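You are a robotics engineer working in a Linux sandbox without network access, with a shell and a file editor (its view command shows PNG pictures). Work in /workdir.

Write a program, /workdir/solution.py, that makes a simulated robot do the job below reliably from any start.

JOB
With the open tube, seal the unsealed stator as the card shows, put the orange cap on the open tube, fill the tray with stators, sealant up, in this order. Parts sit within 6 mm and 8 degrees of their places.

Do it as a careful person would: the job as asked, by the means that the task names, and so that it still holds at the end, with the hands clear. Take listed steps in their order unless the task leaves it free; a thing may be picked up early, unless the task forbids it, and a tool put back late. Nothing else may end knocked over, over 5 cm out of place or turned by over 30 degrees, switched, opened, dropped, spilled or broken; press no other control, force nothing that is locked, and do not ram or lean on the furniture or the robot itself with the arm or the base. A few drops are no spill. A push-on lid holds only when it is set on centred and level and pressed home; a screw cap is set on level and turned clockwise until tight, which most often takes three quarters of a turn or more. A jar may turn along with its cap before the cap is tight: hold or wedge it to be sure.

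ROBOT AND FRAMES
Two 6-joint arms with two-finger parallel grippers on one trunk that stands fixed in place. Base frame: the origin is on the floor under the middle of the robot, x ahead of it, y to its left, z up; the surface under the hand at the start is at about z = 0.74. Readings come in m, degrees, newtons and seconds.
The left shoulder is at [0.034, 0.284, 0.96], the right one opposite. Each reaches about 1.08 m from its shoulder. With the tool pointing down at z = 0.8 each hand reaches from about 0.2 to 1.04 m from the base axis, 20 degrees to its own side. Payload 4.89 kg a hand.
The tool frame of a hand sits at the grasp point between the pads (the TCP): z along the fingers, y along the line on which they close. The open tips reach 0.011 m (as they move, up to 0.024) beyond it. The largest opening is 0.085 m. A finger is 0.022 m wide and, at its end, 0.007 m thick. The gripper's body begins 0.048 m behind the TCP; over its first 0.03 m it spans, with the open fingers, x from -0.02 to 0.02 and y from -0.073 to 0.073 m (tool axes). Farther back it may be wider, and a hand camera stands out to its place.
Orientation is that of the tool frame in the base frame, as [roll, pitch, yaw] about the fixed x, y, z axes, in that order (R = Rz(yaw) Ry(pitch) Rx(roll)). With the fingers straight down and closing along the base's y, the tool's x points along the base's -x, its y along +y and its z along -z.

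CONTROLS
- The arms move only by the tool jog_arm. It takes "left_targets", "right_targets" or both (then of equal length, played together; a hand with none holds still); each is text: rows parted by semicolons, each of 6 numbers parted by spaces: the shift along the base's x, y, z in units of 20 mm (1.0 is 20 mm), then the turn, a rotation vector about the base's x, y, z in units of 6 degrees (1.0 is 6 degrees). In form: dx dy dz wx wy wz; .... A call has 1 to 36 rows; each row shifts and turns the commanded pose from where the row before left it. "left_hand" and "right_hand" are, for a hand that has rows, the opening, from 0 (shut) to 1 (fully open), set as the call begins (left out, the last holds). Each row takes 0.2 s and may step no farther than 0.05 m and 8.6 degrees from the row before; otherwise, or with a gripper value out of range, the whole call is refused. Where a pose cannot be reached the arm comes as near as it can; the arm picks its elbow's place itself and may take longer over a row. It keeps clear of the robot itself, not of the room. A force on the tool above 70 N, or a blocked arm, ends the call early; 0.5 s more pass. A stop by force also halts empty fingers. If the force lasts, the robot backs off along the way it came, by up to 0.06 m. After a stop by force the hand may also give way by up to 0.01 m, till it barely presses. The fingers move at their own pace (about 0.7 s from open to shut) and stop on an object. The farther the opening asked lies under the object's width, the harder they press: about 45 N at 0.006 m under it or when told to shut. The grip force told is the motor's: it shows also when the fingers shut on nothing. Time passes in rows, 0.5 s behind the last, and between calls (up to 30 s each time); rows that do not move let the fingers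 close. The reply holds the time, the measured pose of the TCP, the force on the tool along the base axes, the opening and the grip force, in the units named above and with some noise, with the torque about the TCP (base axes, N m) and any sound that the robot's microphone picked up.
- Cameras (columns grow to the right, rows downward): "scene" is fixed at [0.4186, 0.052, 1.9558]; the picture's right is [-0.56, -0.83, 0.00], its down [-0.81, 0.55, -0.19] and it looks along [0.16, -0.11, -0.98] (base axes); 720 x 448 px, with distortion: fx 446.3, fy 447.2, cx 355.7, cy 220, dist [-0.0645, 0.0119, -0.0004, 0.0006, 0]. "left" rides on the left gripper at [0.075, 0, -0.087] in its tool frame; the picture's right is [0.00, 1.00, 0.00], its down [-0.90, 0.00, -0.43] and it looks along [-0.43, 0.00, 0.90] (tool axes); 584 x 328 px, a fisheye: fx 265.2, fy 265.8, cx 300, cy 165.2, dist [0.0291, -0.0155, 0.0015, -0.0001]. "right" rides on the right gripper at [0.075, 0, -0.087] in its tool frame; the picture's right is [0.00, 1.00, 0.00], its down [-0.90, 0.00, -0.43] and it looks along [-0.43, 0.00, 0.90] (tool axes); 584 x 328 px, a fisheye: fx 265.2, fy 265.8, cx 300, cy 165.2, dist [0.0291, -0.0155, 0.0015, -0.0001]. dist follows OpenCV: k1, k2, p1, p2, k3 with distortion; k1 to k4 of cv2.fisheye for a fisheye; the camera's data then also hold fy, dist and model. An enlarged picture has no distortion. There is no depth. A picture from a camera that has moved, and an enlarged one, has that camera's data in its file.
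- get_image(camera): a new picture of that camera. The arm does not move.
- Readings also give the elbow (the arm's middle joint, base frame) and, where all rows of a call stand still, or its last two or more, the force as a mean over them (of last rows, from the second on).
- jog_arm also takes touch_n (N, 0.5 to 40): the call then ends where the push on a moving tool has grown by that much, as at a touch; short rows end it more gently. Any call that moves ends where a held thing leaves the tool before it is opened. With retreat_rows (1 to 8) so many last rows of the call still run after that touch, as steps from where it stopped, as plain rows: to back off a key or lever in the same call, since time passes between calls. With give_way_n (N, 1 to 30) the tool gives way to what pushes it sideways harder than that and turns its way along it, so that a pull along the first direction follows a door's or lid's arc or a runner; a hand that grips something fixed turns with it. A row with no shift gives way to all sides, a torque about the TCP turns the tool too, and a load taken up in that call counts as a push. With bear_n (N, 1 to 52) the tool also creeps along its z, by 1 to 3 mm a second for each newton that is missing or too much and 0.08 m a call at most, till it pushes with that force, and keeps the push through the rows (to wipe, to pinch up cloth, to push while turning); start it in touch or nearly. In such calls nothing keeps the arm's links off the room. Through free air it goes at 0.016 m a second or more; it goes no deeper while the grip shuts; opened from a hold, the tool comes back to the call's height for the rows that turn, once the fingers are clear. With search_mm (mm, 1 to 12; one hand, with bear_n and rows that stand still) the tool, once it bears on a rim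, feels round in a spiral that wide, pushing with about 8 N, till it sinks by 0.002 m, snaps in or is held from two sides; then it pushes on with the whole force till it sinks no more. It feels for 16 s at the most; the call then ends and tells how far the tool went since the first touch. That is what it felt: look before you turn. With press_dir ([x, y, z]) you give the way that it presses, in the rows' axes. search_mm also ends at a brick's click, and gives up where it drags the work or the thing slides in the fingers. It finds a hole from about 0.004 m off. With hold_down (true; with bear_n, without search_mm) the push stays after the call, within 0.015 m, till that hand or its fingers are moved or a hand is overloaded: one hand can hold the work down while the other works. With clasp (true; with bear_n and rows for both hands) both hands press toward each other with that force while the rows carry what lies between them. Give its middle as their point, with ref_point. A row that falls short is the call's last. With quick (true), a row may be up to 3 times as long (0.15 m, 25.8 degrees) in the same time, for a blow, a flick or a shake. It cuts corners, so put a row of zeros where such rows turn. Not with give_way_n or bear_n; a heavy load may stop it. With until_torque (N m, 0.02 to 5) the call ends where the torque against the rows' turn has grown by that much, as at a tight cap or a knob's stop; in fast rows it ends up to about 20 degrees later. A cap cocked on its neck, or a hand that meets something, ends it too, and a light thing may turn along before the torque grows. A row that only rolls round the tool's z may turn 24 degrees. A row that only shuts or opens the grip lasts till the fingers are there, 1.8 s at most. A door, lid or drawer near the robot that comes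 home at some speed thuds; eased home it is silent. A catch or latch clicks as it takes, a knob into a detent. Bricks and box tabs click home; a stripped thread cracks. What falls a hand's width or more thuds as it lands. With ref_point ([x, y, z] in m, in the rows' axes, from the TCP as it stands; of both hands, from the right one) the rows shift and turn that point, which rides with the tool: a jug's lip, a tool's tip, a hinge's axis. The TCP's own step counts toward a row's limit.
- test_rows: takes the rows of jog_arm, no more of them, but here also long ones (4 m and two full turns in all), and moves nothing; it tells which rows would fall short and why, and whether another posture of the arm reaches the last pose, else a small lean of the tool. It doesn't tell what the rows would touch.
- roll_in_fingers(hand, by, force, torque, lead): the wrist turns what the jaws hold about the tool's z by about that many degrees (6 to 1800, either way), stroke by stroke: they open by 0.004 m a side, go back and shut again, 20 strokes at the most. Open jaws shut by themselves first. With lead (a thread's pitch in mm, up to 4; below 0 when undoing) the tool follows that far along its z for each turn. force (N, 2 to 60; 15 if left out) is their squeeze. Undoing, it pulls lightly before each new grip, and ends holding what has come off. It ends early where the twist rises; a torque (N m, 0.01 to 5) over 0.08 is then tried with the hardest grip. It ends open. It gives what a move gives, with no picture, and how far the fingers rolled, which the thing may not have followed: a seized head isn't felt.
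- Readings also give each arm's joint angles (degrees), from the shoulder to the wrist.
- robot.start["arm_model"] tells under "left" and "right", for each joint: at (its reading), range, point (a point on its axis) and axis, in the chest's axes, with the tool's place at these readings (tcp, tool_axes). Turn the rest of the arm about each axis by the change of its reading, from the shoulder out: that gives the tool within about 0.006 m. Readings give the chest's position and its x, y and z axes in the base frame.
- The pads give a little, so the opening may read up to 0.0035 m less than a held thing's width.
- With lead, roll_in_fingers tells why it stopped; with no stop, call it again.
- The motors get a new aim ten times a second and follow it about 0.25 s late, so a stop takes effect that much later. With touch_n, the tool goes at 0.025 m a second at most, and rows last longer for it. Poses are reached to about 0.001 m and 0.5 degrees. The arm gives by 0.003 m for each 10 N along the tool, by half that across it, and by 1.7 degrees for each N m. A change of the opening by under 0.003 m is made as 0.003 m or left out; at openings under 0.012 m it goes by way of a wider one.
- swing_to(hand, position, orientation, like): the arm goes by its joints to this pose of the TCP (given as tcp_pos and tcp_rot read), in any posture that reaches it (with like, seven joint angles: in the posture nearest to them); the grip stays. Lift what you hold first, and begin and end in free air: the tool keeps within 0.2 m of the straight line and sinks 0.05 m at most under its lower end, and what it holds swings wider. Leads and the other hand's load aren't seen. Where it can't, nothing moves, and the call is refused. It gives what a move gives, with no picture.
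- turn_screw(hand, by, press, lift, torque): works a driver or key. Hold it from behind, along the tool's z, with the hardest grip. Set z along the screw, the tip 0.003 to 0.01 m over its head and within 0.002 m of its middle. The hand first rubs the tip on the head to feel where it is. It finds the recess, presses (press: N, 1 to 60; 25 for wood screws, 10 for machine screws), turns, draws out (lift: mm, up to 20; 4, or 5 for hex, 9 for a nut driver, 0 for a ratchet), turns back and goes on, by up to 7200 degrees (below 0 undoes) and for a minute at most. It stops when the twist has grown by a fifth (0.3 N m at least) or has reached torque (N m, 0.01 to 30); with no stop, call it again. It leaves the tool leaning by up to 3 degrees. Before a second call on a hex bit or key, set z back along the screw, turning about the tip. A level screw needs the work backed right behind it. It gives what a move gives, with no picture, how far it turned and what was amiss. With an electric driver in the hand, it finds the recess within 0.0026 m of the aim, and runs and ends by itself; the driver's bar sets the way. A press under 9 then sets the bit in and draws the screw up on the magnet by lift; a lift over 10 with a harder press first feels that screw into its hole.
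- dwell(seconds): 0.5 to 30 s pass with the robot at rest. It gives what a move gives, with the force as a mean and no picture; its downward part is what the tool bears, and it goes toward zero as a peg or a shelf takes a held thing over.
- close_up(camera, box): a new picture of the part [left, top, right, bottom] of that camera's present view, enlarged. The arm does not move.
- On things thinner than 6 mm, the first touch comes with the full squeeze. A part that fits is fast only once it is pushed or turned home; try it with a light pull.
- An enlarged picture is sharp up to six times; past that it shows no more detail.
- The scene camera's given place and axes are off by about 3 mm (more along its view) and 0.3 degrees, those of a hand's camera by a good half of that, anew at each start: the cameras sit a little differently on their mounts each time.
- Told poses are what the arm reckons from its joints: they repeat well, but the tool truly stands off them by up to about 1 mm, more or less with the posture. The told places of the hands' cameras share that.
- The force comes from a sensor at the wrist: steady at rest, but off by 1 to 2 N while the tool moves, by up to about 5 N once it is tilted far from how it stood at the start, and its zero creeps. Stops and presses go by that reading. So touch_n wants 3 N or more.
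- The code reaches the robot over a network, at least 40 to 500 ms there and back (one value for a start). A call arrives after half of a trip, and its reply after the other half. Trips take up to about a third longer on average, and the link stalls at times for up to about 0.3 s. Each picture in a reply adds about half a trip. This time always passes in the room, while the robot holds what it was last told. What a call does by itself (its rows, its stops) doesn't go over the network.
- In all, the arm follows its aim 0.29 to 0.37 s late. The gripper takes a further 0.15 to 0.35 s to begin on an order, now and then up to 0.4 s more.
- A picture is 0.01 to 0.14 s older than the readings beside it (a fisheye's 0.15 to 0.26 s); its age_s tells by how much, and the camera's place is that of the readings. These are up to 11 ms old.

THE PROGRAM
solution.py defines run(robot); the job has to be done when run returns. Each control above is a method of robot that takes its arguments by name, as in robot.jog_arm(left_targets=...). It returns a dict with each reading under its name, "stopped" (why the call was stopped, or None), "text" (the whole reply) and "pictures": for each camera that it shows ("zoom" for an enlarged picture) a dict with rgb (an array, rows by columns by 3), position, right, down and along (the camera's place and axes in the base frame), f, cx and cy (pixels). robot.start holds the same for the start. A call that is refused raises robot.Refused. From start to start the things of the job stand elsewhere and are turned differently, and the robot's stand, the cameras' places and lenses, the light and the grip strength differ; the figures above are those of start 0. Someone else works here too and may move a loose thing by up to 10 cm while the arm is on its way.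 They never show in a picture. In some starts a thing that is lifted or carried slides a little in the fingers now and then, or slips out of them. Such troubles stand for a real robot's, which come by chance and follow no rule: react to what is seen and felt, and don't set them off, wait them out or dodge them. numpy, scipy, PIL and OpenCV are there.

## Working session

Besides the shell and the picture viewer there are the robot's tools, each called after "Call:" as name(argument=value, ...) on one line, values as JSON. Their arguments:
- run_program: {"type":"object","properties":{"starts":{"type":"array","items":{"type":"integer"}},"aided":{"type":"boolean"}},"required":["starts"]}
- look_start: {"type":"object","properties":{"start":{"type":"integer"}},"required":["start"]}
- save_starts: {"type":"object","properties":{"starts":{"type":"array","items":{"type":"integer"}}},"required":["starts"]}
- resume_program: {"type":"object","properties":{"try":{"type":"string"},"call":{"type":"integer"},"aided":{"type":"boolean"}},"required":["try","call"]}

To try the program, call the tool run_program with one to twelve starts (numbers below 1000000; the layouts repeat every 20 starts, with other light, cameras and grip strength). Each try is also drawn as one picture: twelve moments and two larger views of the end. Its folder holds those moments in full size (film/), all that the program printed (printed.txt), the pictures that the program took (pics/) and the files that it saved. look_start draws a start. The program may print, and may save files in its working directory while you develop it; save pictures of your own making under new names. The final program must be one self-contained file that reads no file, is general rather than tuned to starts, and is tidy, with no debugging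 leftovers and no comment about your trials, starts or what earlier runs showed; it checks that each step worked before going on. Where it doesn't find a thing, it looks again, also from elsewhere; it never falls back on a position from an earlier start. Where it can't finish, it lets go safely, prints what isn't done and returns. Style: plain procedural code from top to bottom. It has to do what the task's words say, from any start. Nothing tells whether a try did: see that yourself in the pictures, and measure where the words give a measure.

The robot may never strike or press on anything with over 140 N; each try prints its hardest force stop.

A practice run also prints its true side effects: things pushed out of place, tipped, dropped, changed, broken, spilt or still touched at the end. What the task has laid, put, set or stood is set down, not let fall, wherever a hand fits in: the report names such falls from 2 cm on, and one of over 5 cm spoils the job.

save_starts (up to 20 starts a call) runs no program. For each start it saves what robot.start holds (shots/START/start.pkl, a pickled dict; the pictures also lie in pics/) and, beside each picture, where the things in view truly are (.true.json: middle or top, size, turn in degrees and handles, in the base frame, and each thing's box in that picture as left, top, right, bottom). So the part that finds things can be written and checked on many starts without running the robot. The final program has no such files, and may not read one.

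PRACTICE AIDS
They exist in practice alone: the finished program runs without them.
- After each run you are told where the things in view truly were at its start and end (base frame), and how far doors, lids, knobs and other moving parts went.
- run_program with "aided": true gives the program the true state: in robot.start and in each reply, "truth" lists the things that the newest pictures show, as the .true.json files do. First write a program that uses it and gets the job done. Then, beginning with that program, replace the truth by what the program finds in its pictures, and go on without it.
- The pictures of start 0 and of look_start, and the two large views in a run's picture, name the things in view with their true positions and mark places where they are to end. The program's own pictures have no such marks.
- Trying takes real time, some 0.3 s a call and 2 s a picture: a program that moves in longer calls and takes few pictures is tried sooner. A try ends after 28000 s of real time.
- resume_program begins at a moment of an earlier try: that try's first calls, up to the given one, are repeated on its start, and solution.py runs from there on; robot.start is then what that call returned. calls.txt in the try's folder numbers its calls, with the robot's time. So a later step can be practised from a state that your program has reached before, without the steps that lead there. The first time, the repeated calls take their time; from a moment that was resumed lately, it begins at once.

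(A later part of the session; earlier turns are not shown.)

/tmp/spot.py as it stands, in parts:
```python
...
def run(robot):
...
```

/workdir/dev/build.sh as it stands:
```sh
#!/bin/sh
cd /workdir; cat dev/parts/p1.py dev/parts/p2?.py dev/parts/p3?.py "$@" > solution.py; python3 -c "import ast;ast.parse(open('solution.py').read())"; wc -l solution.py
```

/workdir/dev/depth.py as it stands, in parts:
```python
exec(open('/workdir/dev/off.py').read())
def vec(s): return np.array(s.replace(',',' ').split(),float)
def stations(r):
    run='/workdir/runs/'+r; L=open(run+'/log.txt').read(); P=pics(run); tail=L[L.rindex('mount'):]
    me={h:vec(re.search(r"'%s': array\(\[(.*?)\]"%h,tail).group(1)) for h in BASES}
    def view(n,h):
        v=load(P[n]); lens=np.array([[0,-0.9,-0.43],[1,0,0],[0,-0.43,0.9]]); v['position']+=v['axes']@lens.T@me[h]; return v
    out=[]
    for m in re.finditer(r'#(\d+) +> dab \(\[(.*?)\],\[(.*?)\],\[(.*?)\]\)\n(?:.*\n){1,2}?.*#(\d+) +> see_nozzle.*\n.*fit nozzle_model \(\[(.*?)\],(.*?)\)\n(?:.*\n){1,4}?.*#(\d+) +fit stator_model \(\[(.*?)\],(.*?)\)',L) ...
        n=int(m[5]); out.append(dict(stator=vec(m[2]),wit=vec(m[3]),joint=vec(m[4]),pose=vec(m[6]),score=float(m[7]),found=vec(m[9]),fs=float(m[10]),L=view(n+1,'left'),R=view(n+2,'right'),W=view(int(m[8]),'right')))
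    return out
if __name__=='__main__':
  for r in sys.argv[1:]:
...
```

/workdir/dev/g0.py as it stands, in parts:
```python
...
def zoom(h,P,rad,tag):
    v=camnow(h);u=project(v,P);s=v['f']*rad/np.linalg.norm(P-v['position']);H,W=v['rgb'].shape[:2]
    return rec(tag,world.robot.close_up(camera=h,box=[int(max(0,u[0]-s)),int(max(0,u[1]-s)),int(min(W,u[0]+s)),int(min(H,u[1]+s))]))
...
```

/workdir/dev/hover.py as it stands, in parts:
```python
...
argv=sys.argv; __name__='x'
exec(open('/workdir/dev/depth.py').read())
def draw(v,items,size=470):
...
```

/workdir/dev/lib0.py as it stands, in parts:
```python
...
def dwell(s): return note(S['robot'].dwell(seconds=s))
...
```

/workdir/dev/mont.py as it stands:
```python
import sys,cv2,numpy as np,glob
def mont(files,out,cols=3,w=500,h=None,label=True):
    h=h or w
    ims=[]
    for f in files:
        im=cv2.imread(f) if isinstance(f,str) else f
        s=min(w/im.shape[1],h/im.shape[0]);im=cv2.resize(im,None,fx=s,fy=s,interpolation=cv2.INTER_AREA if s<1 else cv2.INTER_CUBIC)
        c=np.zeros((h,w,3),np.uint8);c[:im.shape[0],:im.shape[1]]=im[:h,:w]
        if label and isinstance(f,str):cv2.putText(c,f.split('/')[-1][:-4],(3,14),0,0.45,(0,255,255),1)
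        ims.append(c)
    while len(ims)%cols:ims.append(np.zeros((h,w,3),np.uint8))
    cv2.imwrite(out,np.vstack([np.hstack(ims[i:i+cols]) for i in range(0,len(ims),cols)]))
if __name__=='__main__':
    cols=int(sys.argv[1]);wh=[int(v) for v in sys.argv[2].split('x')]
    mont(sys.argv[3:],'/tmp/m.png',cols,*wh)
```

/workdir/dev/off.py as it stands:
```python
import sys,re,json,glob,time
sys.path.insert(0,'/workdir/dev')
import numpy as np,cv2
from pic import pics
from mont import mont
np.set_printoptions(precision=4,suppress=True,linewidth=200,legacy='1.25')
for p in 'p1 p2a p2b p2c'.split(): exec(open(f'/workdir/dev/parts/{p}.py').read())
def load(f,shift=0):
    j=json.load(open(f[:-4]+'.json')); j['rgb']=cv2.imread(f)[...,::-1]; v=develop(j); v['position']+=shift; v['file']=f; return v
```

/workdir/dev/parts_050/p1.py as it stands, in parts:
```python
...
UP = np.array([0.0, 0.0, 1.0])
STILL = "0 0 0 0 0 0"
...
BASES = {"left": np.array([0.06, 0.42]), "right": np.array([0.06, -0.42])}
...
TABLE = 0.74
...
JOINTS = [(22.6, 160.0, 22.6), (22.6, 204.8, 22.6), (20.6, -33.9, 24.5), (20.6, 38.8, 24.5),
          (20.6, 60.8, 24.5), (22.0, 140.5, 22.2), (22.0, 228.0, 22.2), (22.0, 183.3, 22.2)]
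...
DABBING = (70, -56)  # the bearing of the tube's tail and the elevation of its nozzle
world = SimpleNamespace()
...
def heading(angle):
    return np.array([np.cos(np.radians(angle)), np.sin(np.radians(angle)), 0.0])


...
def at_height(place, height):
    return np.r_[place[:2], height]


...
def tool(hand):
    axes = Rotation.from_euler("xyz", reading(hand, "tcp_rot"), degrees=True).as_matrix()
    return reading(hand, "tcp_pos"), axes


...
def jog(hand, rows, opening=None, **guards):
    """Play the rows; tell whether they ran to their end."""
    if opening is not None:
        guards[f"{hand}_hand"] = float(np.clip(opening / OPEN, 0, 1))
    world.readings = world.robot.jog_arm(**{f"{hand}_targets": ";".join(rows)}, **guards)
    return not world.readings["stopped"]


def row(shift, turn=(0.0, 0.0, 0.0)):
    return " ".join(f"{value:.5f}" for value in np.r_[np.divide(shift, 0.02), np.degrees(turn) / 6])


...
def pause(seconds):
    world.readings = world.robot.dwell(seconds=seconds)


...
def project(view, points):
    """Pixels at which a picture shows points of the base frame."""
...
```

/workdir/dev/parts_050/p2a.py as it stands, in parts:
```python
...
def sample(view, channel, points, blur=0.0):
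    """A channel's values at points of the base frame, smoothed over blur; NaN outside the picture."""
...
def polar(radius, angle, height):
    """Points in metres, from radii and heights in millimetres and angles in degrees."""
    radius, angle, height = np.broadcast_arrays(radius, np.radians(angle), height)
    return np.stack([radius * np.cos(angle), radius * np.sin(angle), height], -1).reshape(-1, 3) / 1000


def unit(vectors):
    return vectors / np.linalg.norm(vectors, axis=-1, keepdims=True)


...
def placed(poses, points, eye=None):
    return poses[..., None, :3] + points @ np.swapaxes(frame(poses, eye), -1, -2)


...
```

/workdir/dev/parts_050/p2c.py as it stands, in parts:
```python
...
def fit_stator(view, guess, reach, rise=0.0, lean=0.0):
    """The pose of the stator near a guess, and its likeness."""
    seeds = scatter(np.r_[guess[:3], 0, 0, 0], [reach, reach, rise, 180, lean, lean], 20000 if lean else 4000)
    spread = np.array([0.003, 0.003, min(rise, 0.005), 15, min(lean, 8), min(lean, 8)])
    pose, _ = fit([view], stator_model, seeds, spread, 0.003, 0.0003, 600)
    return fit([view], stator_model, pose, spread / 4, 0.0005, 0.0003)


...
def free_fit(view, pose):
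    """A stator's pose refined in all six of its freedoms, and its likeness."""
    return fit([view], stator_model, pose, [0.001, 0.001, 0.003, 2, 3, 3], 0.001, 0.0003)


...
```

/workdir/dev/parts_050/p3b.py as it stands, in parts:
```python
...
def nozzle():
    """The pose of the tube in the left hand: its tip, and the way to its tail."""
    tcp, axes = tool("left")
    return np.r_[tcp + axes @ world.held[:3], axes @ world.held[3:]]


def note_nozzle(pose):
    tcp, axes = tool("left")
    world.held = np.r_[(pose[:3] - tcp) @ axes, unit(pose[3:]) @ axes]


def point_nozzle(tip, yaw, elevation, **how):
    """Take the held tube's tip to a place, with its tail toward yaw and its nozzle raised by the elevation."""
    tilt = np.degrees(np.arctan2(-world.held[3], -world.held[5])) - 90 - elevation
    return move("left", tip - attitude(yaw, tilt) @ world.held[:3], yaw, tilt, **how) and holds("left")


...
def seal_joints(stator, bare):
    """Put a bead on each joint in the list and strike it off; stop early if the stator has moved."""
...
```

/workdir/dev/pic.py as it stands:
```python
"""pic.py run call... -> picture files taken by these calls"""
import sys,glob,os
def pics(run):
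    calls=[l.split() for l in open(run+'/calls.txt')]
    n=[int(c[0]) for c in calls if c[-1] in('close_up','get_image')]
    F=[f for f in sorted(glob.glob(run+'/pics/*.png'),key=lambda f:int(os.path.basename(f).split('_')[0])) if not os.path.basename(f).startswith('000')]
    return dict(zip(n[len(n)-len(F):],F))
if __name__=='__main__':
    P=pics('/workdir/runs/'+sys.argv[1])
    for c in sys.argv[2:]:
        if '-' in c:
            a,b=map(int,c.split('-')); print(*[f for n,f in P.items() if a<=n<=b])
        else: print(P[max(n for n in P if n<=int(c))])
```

Call:
resume_program(try="050_start119", call=409)

```text
start 119: the program ran to its end; ended at 806 s after 7 calls; force stops 0; side effects: none; picture: runs/060_start119/film.png
truly, at the start (base frame, m): open tube middle [0.422, 0.09, 0.75], turned -83.0 degrees; unsealed stator middle [0.395, -0.102, 0.753], turned 30.0 degrees; taped stator middle [0.415, 0.3, 0.753], turned -53.0 degrees; taped stator middle [0.53, 0.276, 0.753], turned -88.0 degrees; taped stator middle [0.649, 0.275, 0.753], turned 66.0 degrees; taped stator middle [0.414, 0.46, 0.753], turned -156.0 degrees; taped stator middle [0.555, 0.39, 0.753], turned -35.0 degrees; taped stator middle [0.686, 0.441, 0.753], turned 48.0 degrees; taped stator middle [0.387, -0.32, 0.753], turned 73.0 degrees; taped stator middle [0.564, -0.337, 0.753], turned 22.0 degrees; taped stator middle [0.789, -0.371, 0.753], turned -34.0 degrees; taped stator middle [0.43, -0.488, 0.753], turned -63.0 degrees; taped stator middle [0.606, -0.493, 0.753], turned 33.0 degrees; orange cap middle [0.438, -0.218, 0.76], turned -87.0 degrees; batch stator tray middle [0.66, -0.03, 0.758], turned 0.0 degrees
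truly, at the end (base frame, m): open tube middle [0.422, 0.089, 0.75], turned 97.0 degrees; unsealed stator middle [0.395, -0.104, 0.753], turned 30.0 degrees; taped stator middle [0.415, 0.3, 0.753], turned -53.0 degrees; taped stator middle [0.53, 0.276, 0.753], turned -88.0 degrees; taped stator middle [0.649, 0.275, 0.753], turned 66.0 degrees; taped stator middle [0.414, 0.46, 0.753], turned -156.0 degrees; taped stator middle [0.555, 0.39, 0.753], turned -35.0 degrees; taped stator middle [0.686, 0.441, 0.753], turned 48.0 degrees; taped stator middle [0.387, -0.32, 0.753], turned 73.0 degrees; taped stator middle [0.564, -0.337, 0.753], turned 22.0 degrees; taped stator middle [0.789, -0.371, 0.753], turned -34.0 degrees; taped stator middle [0.43, -0.488, 0.753], turned -63.0 degrees; taped stator middle [0.606, -0.493, 0.753], turned 33.0 degrees; orange cap middle [0.438, -0.218, 0.76], turned -87.0 degrees; batch stator tray middle [0.662, -0.03, 0.758], turned -1.0 degrees
```

Call:
resume_program(try="050_start121", call=290)

```text
start 121: the program ran to its end; ended at 417 s after 7 calls; force stops 0; side effects: none; picture: runs/061_start121/film.png
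truly, at the start (base frame, m): open tube middle [0.486, -0.065, 0.75], turned -94.0 degrees; unsealed stator middle [0.505, -0.228, 0.753], turned 15.0 degrees; taped stator middle [0.537, 0.23, 0.753], turned 122.0 degrees; taped stator middle [0.676, 0.222, 0.753], turned -34.0 degrees; taped stator middle [0.852, 0.21, 0.753], turned -102.0 degrees; taped stator middle [0.517, 0.378, 0.753], turned 165.0 degrees; taped stator middle [0.692, 0.348, 0.753], turned -158.0 degrees; taped stator middle [0.889, 0.347, 0.753], turned -132.0 degrees; taped stator middle [0.501, -0.477, 0.753], turned 72.0 degrees; taped stator middle [0.645, -0.477, 0.753], turned 12.0 degrees; taped stator middle [0.94, -0.445, 0.753], turned 48.0 degrees; taped stator middle [0.547, -0.606, 0.753], turned 45.0 degrees; taped stator middle [0.76, -0.589, 0.753], turned 72.0 degrees; orange cap middle [0.442, -0.369, 0.76], turned -98.0 degrees; batch stator tray middle [0.76, -0.13, 0.758], turned 0.0 degrees
truly, at the end (base frame, m): open tube middle [0.484, -0.064, 0.75], turned -94.0 degrees; unsealed stator middle [0.505, -0.228, 0.753], turned 15.0 degrees; taped stator middle [0.537, 0.23, 0.753], turned 122.0 degrees; taped stator middle [0.676, 0.222, 0.753], turned -34.0 degrees; taped stator middle [0.852, 0.21, 0.753], turned -102.0 degrees; taped stator middle [0.517, 0.378, 0.753], turned 165.0 degrees; taped stator middle [0.692, 0.348, 0.753], turned -158.0 degrees; taped stator middle [0.889, 0.347, 0.753], turned -132.0 degrees; taped stator middle [0.501, -0.477, 0.753], turned 72.0 degrees; taped stator middle [0.645, -0.477, 0.753], turned 12.0 degrees; taped stator middle [0.94, -0.445, 0.753], turned 48.0 degrees; taped stator middle [0.547, -0.606, 0.753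], turned 45.0 degrees; taped stator middle [0.76, -0.589, 0.753], turned 72.0 degrees; orange cap middle [0.442, -0.369, 0.76], turned -98.0 degrees; batch stator tray middle [0.76, -0.13, 0.758], turned 0.0 degrees
```

```bash
cd /workdir && ls runs | tail -4; python3 dev/mont.py 3 600x600 $(for r in $(ls -d runs/* | tail -3); do ls $r/pics/*zoom*.png | tail -2 | head -1; done)
```

```text
058_start121
059_start116
060_start119
061_start121
```

View /tmp/m.png

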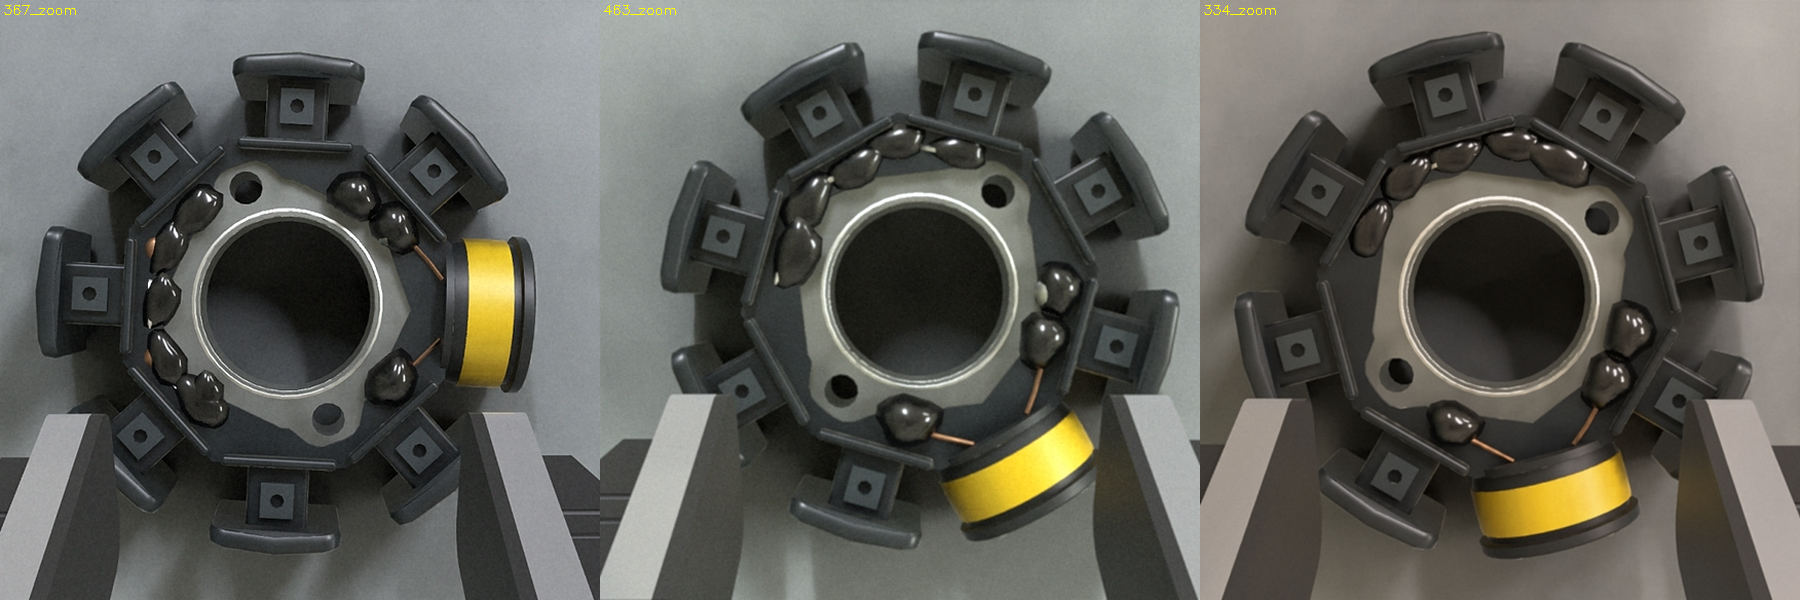

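```bash
cd /workdir && cat > dev/beads.py <<'EOF'
"""beads.py run... -> top views of the true-size beads, tail of the tube pointing up, 2.5 mm circles on the joints"""
exec(open('/workdir/dev/off.py').read())
import os
def rect(v,pose,z,size=620,reach=0.031):
    s=np.linspace(reach,-reach,size); a,b=np.meshgrid(s,s,indexing='ij')
    f,l=heading(DABBING[0]),heading(DABBING[0]+90)
    px=project(v,pose[:3]+z*UP+a[...,None]*f+b[...,None]*l).astype(np.float32)
    im=cv2.remap(np.ascontiguousarray(v['rgb'][...,::-1]),px,None,cv2.INTER_CUBIC); im=(255*(im/255)**0.55).astype(np.uint8)
    for j in placed(pose,polar(*np.transpose(JOINTS)))-pose[:3]:
        c=np.array([reach-j@l,reach-j@f])/(2*reach)*(size-1)
        cv2.circle(im,tuple((c*16).astype(int)),int(16*0.0025/(2*reach)*size),(0,255,0),1,cv2.LINE_AA,4); cv2.circle(im,tuple(c.round().astype(int)),1,(0,0,255),-1)
    return im
if __name__=='__main__':
    ims=[]
    for r in sys.argv[1:]:
        F=sorted(glob.glob(f'/workdir/runs/{r}/pics/*zoom.png')); v=load(F[0])
        guess=v['position']+v['axes'][:,2]*(v['position'][2]-0.761)/-v['axes'][2,2]
        pose,sc=fit_stator(v,at_height(guess,TABLE),0.015); pose,sc=free_fit(v,pose)
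        im=rect(v,pose,0.0225); cv2.putText(im,'%s %.2f'%(r,sc),(3,14),0,0.5,(0,255,255),1); ims.append(im)
    mont(ims,'/tmp/m.png',min(len(ims),int(os.environ.get('C',2))),int(os.environ.get('S',620)))
EOF
python3 dev/beads.py 055_start123 059_start116 060_start119 061_start121
```

```text
(no output)
```

View /tmp/m.png

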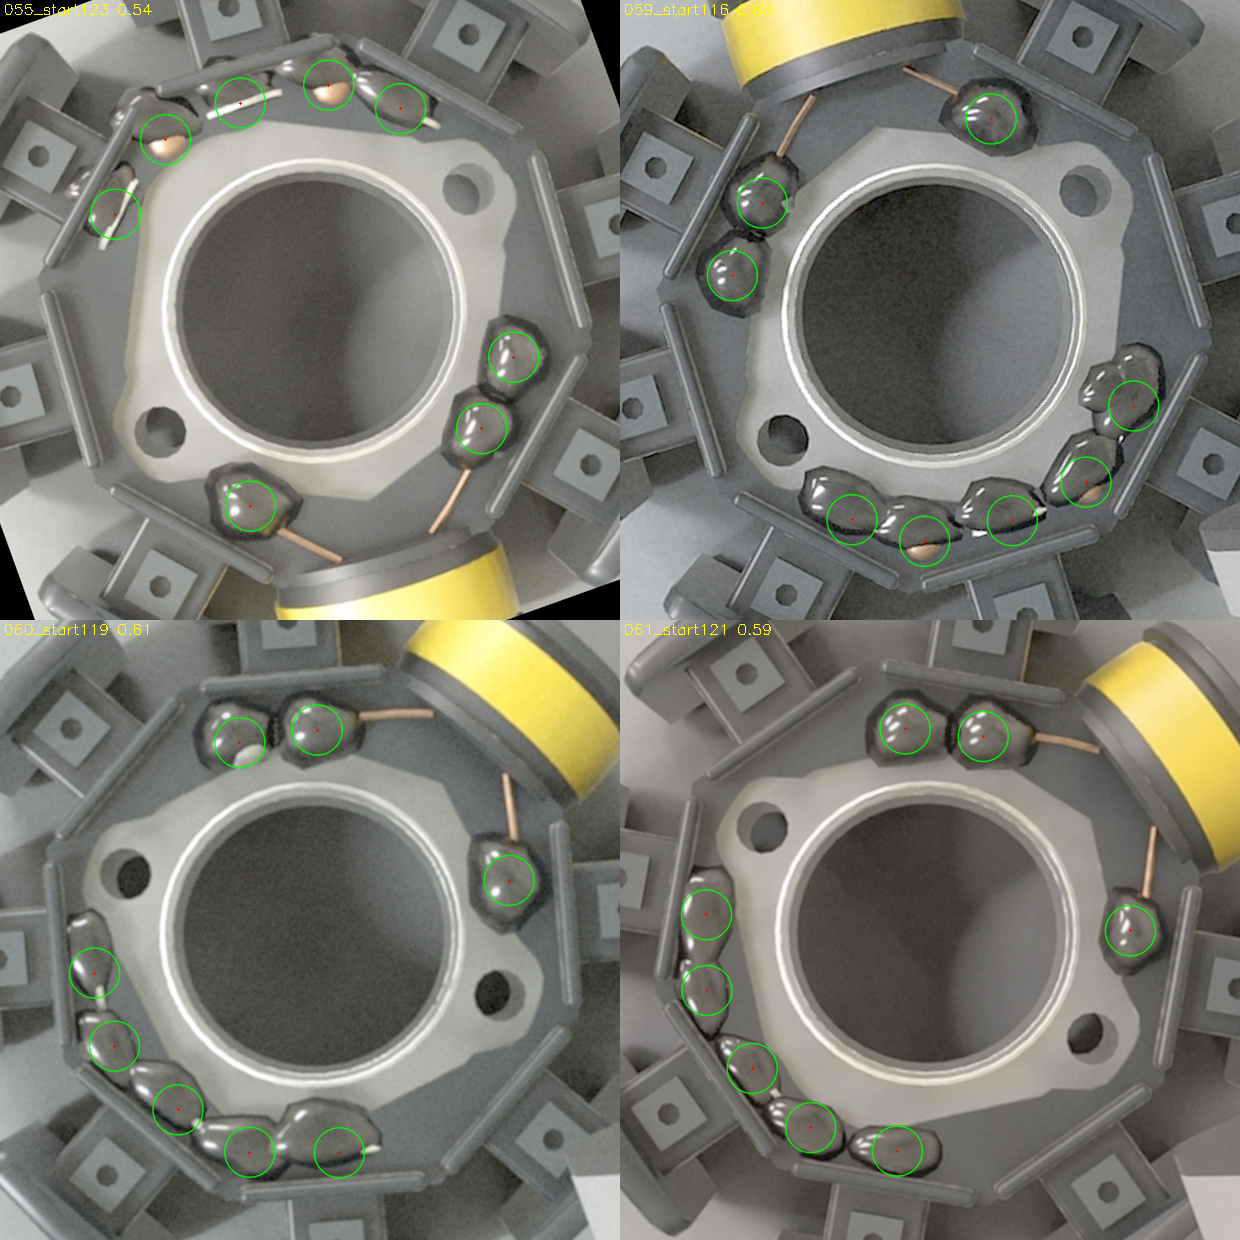

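```bash
cd /workdir && cat > dev/tri.py <<'EOF'
import sys
argv=sys.argv; __name__='x'
exec(open('/workdir/dev/depth.py').read())
f,l=heading(70),heading(160); M=np.array([f,l,UP])
def basis(v,p):
    d=unit(p-v['position']); a=unit(np.cross(d,UP)); return d,a,np.cross(d,a)
def meet(rays):
    A=sum(np.eye(3)-np.outer(d,d) for o,d in rays); b=sum((np.eye(3)-np.outer(d,d))@o for o,d in rays); p=np.linalg.solve(A,b)
    return p,2*np.linalg.norm(np.cross(p-rays[0][0],rays[0][1]))
def disc(v,p,ch,sign,radii,reach=0.003,arcs=None):
    d,a,b=basis(v,p); s=np.arange(-reach,reach,0.0001); U,V,R=[x.ravel() for x in np.meshgrid(s,s,radii)]
    t=np.radians(np.arange(0,360,15)); ring=np.outer(np.cos(t),a)+np.outer(np.sin(t),b)
    c=p+np.outer(U,a)+np.outer(V,b); sc=np.zeros(len(c))
    for i in range(0,len(c),20000):
        k=slice(i,i+20000)
        o=sample(v,ch,c[k,None]+(R[k,None,None]+0.0003)*ring,0.0001); n=sample(v,ch,c[k,None]+(R[k,None,None]-0.0003)*ring,0.0001)
        sc[k]=np.mean(np.clip(sign*np.nan_to_num(n-o),-0.5,0.5),1)
    i=np.argmax(sc); return (v['position'],unit(c[i]-v['position'])),R[i],sc[i]
for r in argv[1:]:
    S=stations(r); run='/workdir/runs/'+r; L=open(run+'/log.txt').read(); P=pics(run); tail=L[L.rindex('mount'):]
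    me={h:vec(re.search(r"'%s': array\(\[(.*?)\]"%h,tail).group(1)) for h in BASES}
    def view(n,h):
        v=load(P[n]); lens=np.array([[0,-0.9,-0.43],[1,0,0],[0,-0.43,0.9]]); v['position']+=v['axes']@lens.T@me[h]; return v
    E=[]
    for s in S[:8]:
        sh=(s['stator']-s['wit'])[:3]; s['R']['position']+=sh
        rays=[disc(s[k],s['pose'][:3],'light',-1,np.arange(0.0017,0.0024,0.0001))[0] for k in 'LR']
        p,gap=meet(rays); E.append(np.r_[M@(p-s['pose'][:3]),gap]*1000)
    s=S[0]; sh=(s['stator']-s['wit'])[:3]
    n=int(re.search(r'> seal_joints.*\n.*\n.*\n.*#(\d+) +fit stator',L)[1]); A,B=view(n,'left'),view(n+1,'right'); B['position']+=sh
    J=placed(s['stator'],polar(*np.transpose(JOINTS))); out=[]
    for j in J[:2]:
        D=[disc(v,j-0.001*UP,'orange',1,np.arange(0.0013,0.0021,0.0001)) for v in (A,B)]
        p,gap=meet([d[0] for d in D]); out.append((np.r_[M@(p-j),gap]*1000).round(1))
    print(r[-3:],'shift',(M@sh*1000).round(1)[:2],'bead-tip',np.median(E,0).round(1),'sd',np.std(E,0).round(1)[:3],'rivet-joint',*out)
EOF
python3 dev/tri.py 050_start{123,116,119,121,117,118,120,122}
```

```text
123 shift [-0.2  2.6] bead-tip [ 0.8  0.3 -1.4  0.8] sd [0.3 0.1 0.3] rivet-joint [-0.1  0.2 -0.   0.1] [-0.3  0.1 -0.1  0. ]
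116 shift [ 1.1 -0. ] bead-tip [ 0.2  0.  -0.4  0.1] sd [0.1 0.1 0.2] rivet-joint [ 0.2 -0.2  0.1  0.1] [0.2 0.  0.2 0.1]
119 shift [-1.3  0.3] bead-tip [ 0.2  0.2 -1.5  0.5] sd [0.3 0.1 0.3] rivet-joint [ 0.4  0.  -0.1  0.7] [-0.1  0.1  0.2  0.2]
121 shift [0.3 0. ] bead-tip [-0.4  0.  -0.3  0.3] sd [0.3 0.1 0.1] rivet-joint [ 0.3 -0.2  0.2  0.4] [ 0.2 -0.1  0.2  0.5]
117 shift [-0.1 -0.6] bead-tip [ 0.6  0.3 -0.8  1.2] sd [0.2 0.1 0.6] rivet-joint [-0.3 -0.4  0.1  0.2] [-0.3 -0.5  0.1  0.2]
118 shift [-0.5  1.1] bead-tip [-0.3  0.  -0.3  0.2] sd [0.2 0.1 0.2] rivet-joint [ 0.2 -0.4  0.4  0.5] [ 0.1 -0.2  0.5  0.2]
120 shift [0.2 0.7] bead-tip [ 0.2  0.1 -0.6  0.5] sd [0.6 0.2 0.2] rivet-joint [-0.2 -0.3  0.   0. ] [-0.1 -0.3 -0.   0. ]
122 shift [1.1 0.9] bead-tip [ 0.7  0.2 -0.9  0.6] sd [0.2 0.1 0.3] rivet-joint [ 0.1 -0.3  0.5  0.1] [ 0.1 -0.1  0.6  0.1]
```

```bash
cd /workdir && cat > dev/tri2.py <<'EOF'
import sys
argv0=sys.argv; sys.argv=['x']
exec(open('/workdir/dev/tri.py').read())
ims=[]
def crop(v,p,reach=0.006,size=200):
    d=unit(p-v['position']); a=unit(v['axes'][:,0]-d*(v['axes'][:,0]@d)); b=np.cross(d,a); s=np.linspace(-reach,reach,size)
    px=project(v,p+s[None,:,None]*a+s[:,None,None]*b).astype(np.float32)
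    im=cv2.remap(np.ascontiguousarray(v['rgb'][...,::-1]),px,None,cv2.INTER_CUBIC); im=(255*(im/255)**0.5).astype(np.uint8)
    for t in np.radians(np.arange(0,360,30)): cv2.circle(im,(int(size/2+size/2/reach*0.002*np.cos(t)),int(size/2+size/2/reach*0.002*np.sin(t))),1,(0,0,255),-1)
    return im
for r in argv0[1:]:
    S=stations(r); run='/workdir/runs/'+r; L=open(run+'/log.txt').read(); P=pics(run); tail=L[L.rindex('mount'):]
    me={h:vec(re.search(r"'%s': array\(\[(.*?)\]"%h,tail).group(1)) for h in BASES}
    def view(n,h):
        v=load(P[n]); lens=np.array([[0,-0.9,-0.43],[1,0,0],[0,-0.43,0.9]]); v['position']+=v['axes']@lens.T@me[h]; return v
    inv={f:n for n,f in P.items()}; a=[];b=[]
    for s in S[:8]:
        sh=(s['stator']-s['wit'])[:3]; s['R']['position']+=sh; s['W']['position']+=sh
        p,gap=meet([disc(s[k],s['pose'][:3],'light',-1,np.arange(0.0017,0.0024,0.0001))[0] for k in 'LR'])
        H=view(inv[s['W']['file']]+1,'left'); q=H['position']+H['axes']@(s['L']['axes'].T@(p-s['L']['position']))
        a.append(crop(s['W'],q))
    ims+=a
mont(ims,'/tmp/m.png',8,200)
EOF
python3 dev/tri2.py 050_start{123,116,119,121}
```

```text
Traceback (most recent call last):
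  File "/workdir/dev/tri2.py", line 20, in <module>
    H=view(inv[s['W']['file']]+1,'left'); q=H['position']+H['axes']@(s['L']['axes'].T@(p-s['L']['position']))
  File "/workdir/dev/tri2.py", line 15, in view
    v=load(P[n]); lens=np.array([[0,-0.9,-0.43],[1,0,0],[0,-0.43,0.9]]); v['position']+=v['axes']@lens.T@me[h]; return v
           ~^^^
KeyError: 200
```

View /tmp/m.png

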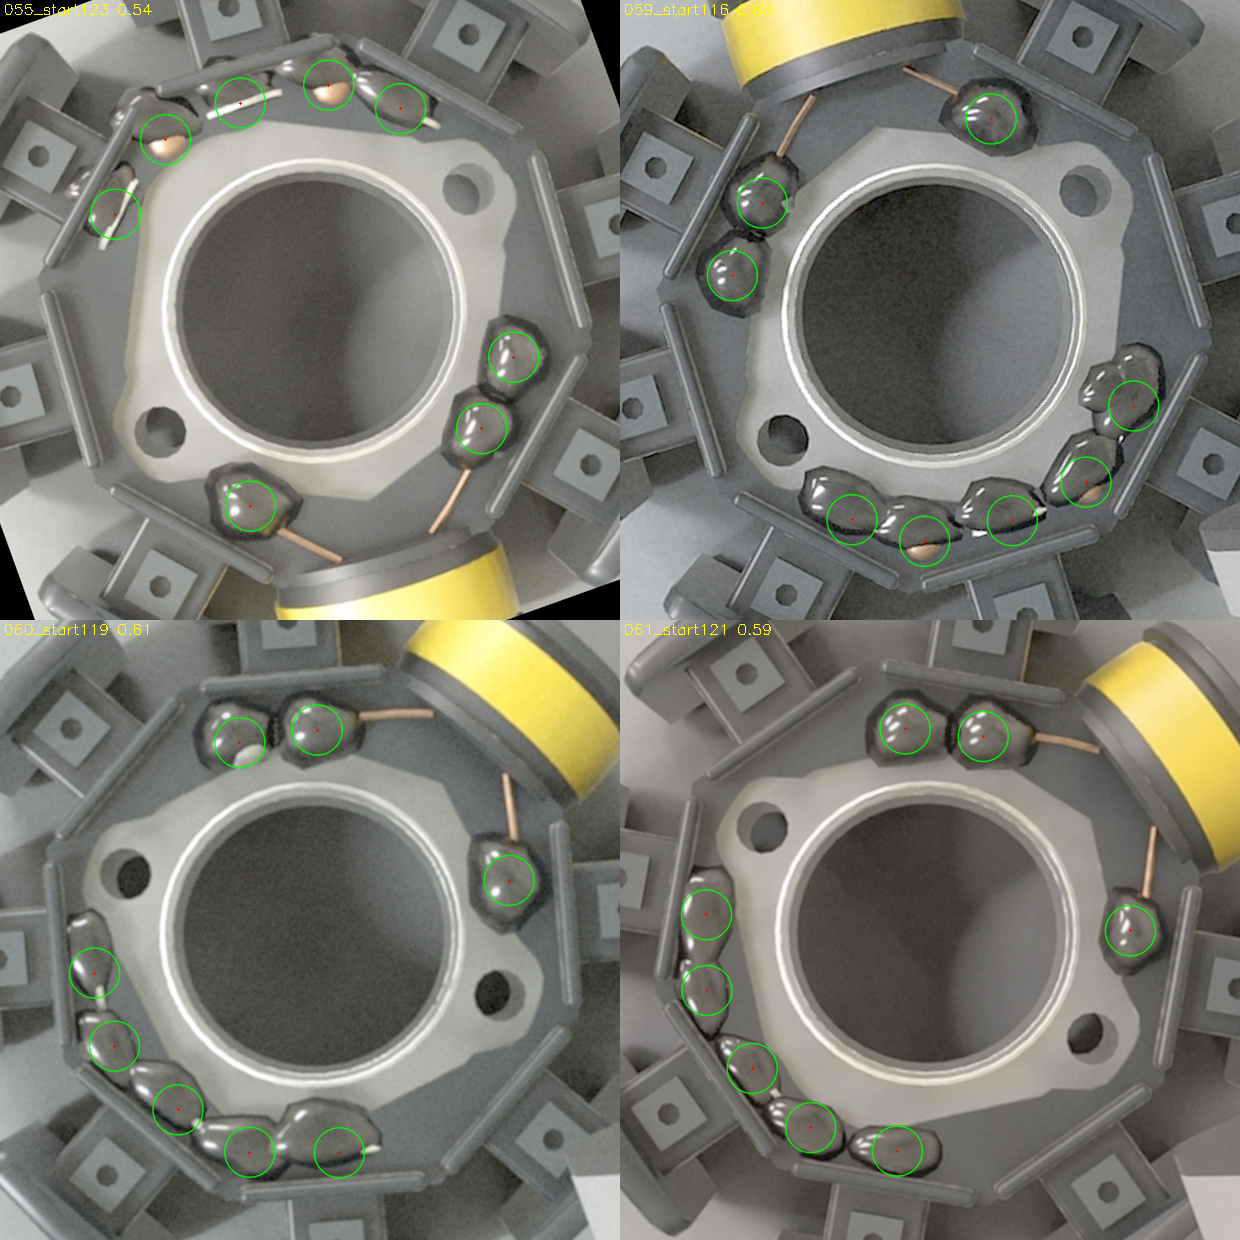

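```bash
cd /workdir && sed -i "s/    for s in S\[:8\]:/    for s in [s for s in S if inv[s['W']['file']]+1 in P][:8]:/" dev/tri2.py && rm /tmp/m.png && python3 dev/tri2.py 050_start{123,116,119,121}
```

```text
(no output)
```

View /tmp/m.png

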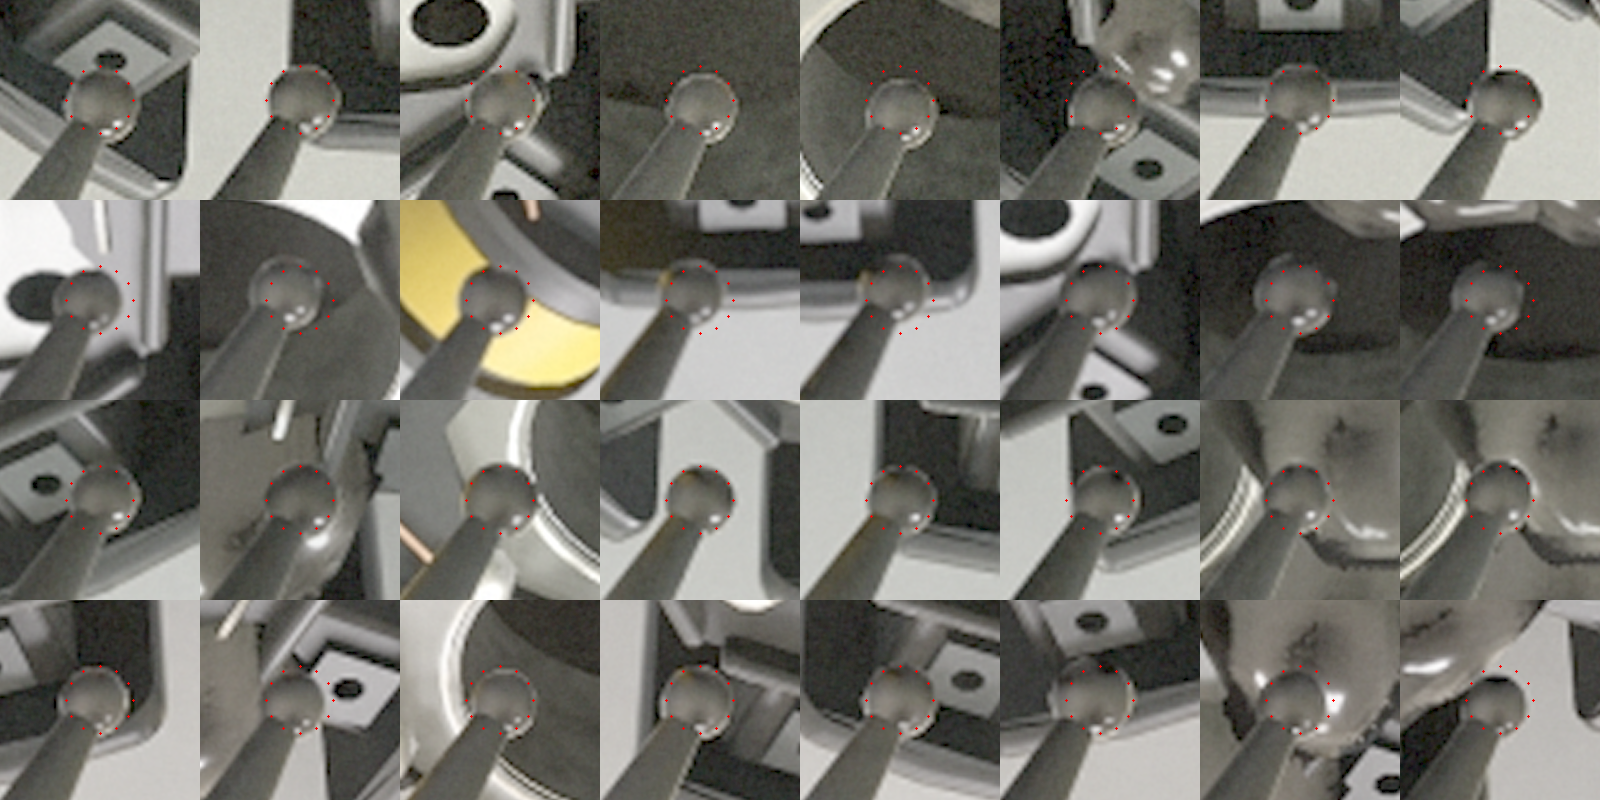

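```bash
cd /workdir && cat > dev/x_noise.py <<'EOF'

def run(robot):
    world.robot, world.readings, world.wall = robot, robot.dwell(seconds=0.5), -2
    tcp, axes = tool("left")
    base = np.array([0.4788, -0.1338, 0.7786])
    note_nozzle(np.r_[base, 0.19, 0.53, 0.826])
    M = np.array([heading(70), heading(160), UP])
    out = open("noise.txt", "w")
    for place in ([0, 0, 0.02], [0.02, -0.03, 0.02], [-0.05, 0.05, 0.02]):
      for mode in ("open", "fb", "open3", "still"):
        joint = base + place
        point_nozzle(joint + 0.016 * UP, *DABBING)
        last, log = 0.016, [nozzle()[:3] - joint - 0.016 * UP]
        for height in (0.009, 0.006, 0.005, 0.004, 0.003, 0.002, 0.001, 0.0):
            if mode == "open": jog("left", [row((height - last) * UP)])
            if mode == "open3": jog("left", [row((height - last) * UP / 3)] * 3 + [STILL] * 3)
            if mode == "fb": jog("left", [row((joint + height * UP - nozzle()[:3]) * [0.5, 0.5, 0.85])])
            if mode == "still":
                height = 0.016
                jog("left", [STILL] * 2) if len(log) > 4 else pause(0.5)
            last = height
            log.append(nozzle()[:3] - joint - height * UP)
        for k in range(3): print("%6s" % mode, "flz"[k], " ".join("%5.1f" % (1000 * M[k] @ e) for e in log), file=out)
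    out.close()
EOF
dev/build.sh dev/x_noise.py
```

```text
1204 solution.py
```

Call:
resume_program(try="050_start123", call=96)

```text
start 123: the program ran to its end; ended at 294 s after 109 calls; force stops 0; side effects: batch tube is still touched; picture: runs/062_start123/film.png
truly, at the start (base frame, m): open tube middle [0.496, 0.051, 0.75], turned -80.0 degrees; unsealed stator middle [0.487, -0.155, 0.753], turned -94.0 degrees; taped stator middle [0.517, 0.279, 0.753], turned 64.0 degrees; taped stator middle [0.644, 0.216, 0.753], turned -84.0 degrees; taped stator middle [0.906, 0.233, 0.753], turned 61.0 degrees; taped stator middle [0.615, 0.486, 0.753], turned -20.0 degrees; taped stator middle [0.662, 0.336, 0.753], turned -40.0 degrees; taped stator middle [0.855, 0.406, 0.753], turned 88.0 degrees; taped stator middle [0.625, -0.418, 0.753], turned 130.0 degrees; taped stator middle [0.811, -0.385, 0.753], turned 104.0 degrees; taped stator middle [0.838, -0.536, 0.753], turned -93.0 degrees; taped stator middle [0.495, -0.599, 0.753], turned -95.0 degrees; taped stator middle [0.668, -0.544, 0.753], turned -112.0 degrees; orange cap middle [0.525, -0.256, 0.76], turned -84.0 degrees; batch stator tray middle [0.76, -0.08, 0.758], turned 0.0 degrees; white plug middle [0.615, 0.58, 0.746], turned 90.0 degrees
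truly, at the end (base frame, m): open tube middle [0.444, -0.038, 0.886], turned 70.0 degrees; unsealed stator middle [0.487, -0.155, 0.753], turned -94.0 degrees; taped stator middle [0.517, 0.279, 0.753], turned 64.0 degrees; taped stator middle [0.644, 0.216, 0.753], turned -84.0 degrees; taped stator middle [0.906, 0.233, 0.753], turned 61.0 degrees; taped stator middle [0.615, 0.486, 0.753], turned -20.0 degrees; taped stator middle [0.662, 0.336, 0.753], turned -40.0 degrees; taped stator middle [0.855, 0.406, 0.753], turned 88.0 degrees; taped stator middle [0.625, -0.418, 0.753], turned 130.0 degrees; taped stator middle [0.811, -0.385, 0.753], turned 104.0 degrees; taped stator middle [0.838, -0.536, 0.753], turned -93.0 degrees; taped stator middle [0.495, -0.599, 0.753], turned -95.0 degrees; taped stator middle [0.668, -0.544, 0.753], turned -112.0 degrees; orange cap middle [0.525, -0.256, 0.76], turned -84.0 degrees; batch stator tray middle [0.76, -0.08, 0.758], turned 0.0 degrees
```

```bash
cd /workdir && paste - - - < $(ls -d runs/* | tail -1)/noise.txt
```

```text
  open f   0.2  -0.2   0.3   0.2   0.2   0.4   0.4  -0.0   0.3	  open l   0.5   0.3   0.1   0.1   0.3   0.4   0.4   0.2   0.3	  open z   0.3   0.9   0.7   0.2   0.1  -0.1   1.0   0.8   0.7
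    fb f  -0.5  -0.1  -0.1  -0.3  -0.0   0.2   0.8  -0.2  -0.1	    fb l  -0.3  -0.2  -0.2  -0.0  -0.3   0.7  -0.5  -0.0   0.0	    fb z  -0.2   1.2   0.4   0.1   0.4   0.1   0.2   0.0  -0.3
 open3 f  -0.1   0.1  -0.1  -0.1  -0.0   0.1   0.1  -0.1  -0.1	 open3 l  -0.0  -0.0  -0.0  -0.0  -0.3  -0.2  -0.3  -0.3  -0.3	 open3 z   0.1   0.3   0.3   1.3   1.3   1.0   0.9   0.9   1.9
 still f   0.1   0.1   0.1   0.1   0.1   0.1   0.1   0.1   0.1	 still l   0.4   0.3   0.3   0.3   0.3   0.3   0.3   0.3   0.3	 still z  -0.4  -0.4  -0.4  -0.5  -0.4  -0.4  -0.4  -0.4  -0.5
  open f   0.3   0.4   0.1   0.2   0.2   0.5   0.5   0.2   0.2	  open l   0.7   0.4   0.3   0.6   0.6   0.6   0.6   0.6   0.7	  open z  -0.3   0.3  -0.0  -0.1  -0.2  -0.5   0.6   0.4   0.3
    fb f  -0.2  -0.1  -0.1   0.0   0.2  -0.1  -0.2   0.3   0.3	    fb l  -0.3  -0.4  -0.3  -0.4   0.6  -0.3  -0.3   0.5   0.7	    fb z  -0.1   1.1   0.5   0.5   0.6  -1.0   0.1   1.1  -0.1
 open3 f  -0.5  -0.5  -0.3  -0.4  -0.3  -0.3  -0.3  -0.3  -0.3	 open3 l  -0.2  -0.2  -0.1  -0.4  -0.2  -0.4  -0.6  -0.5  -0.5	 open3 z   0.1   0.2   0.6   0.5   0.2   0.3   0.2   1.2   1.1
 still f  -0.5  -0.5  -0.5  -0.5  -0.5  -0.5  -0.5  -0.5  -0.5	 still l  -0.2  -0.1  -0.2  -0.2  -0.2  -0.1  -0.2  -0.2  -0.2	 still z   0.1  -0.0  -0.0  -0.0  -0.0  -0.0  -0.0  -0.0  -0.0
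  open f   0.3   0.2   0.4   0.2   0.1   0.3   0.2   0.3   0.2	  open l  -0.3  -0.6  -0.6  -0.5  -0.5  -0.7  -0.5  -0.5  -0.6	  open z  -0.5  -0.5  -0.9  -1.3  -0.2  -0.1  -0.2  -0.4  -0.6
    fb f   0.2  -0.0   0.0  -0.1  -0.7   0.9  -0.1  -0.1  -0.6	    fb l   0.4   0.4   0.5   0.3  -0.4  -0.0   0.3   0.3  -0.3	    fb z   0.3   0.8   0.3   0.4   0.2   0.9  -0.4   0.8  -0.3
 open3 f   0.2   0.2   0.2   0.2   0.3   0.3   0.4   0.4   0.5	 open3 l   0.3  -0.1  -0.3  -0.3  -0.0  -0.1  -0.2   0.1  -0.3	 open3 z   0.1   0.5  -0.2   0.8   1.0   0.7   0.9   0.7   0.4
 still f   0.6   0.7   0.7   0.7   0.7   0.7   0.7   0.7   0.7	 still l   0.7   0.6   0.6   0.6   0.6   0.6   0.6   0.6   0.6	 still z   0.6   0.6   0.6   0.6   0.6   0.6   0.6   0.6   0.6
```

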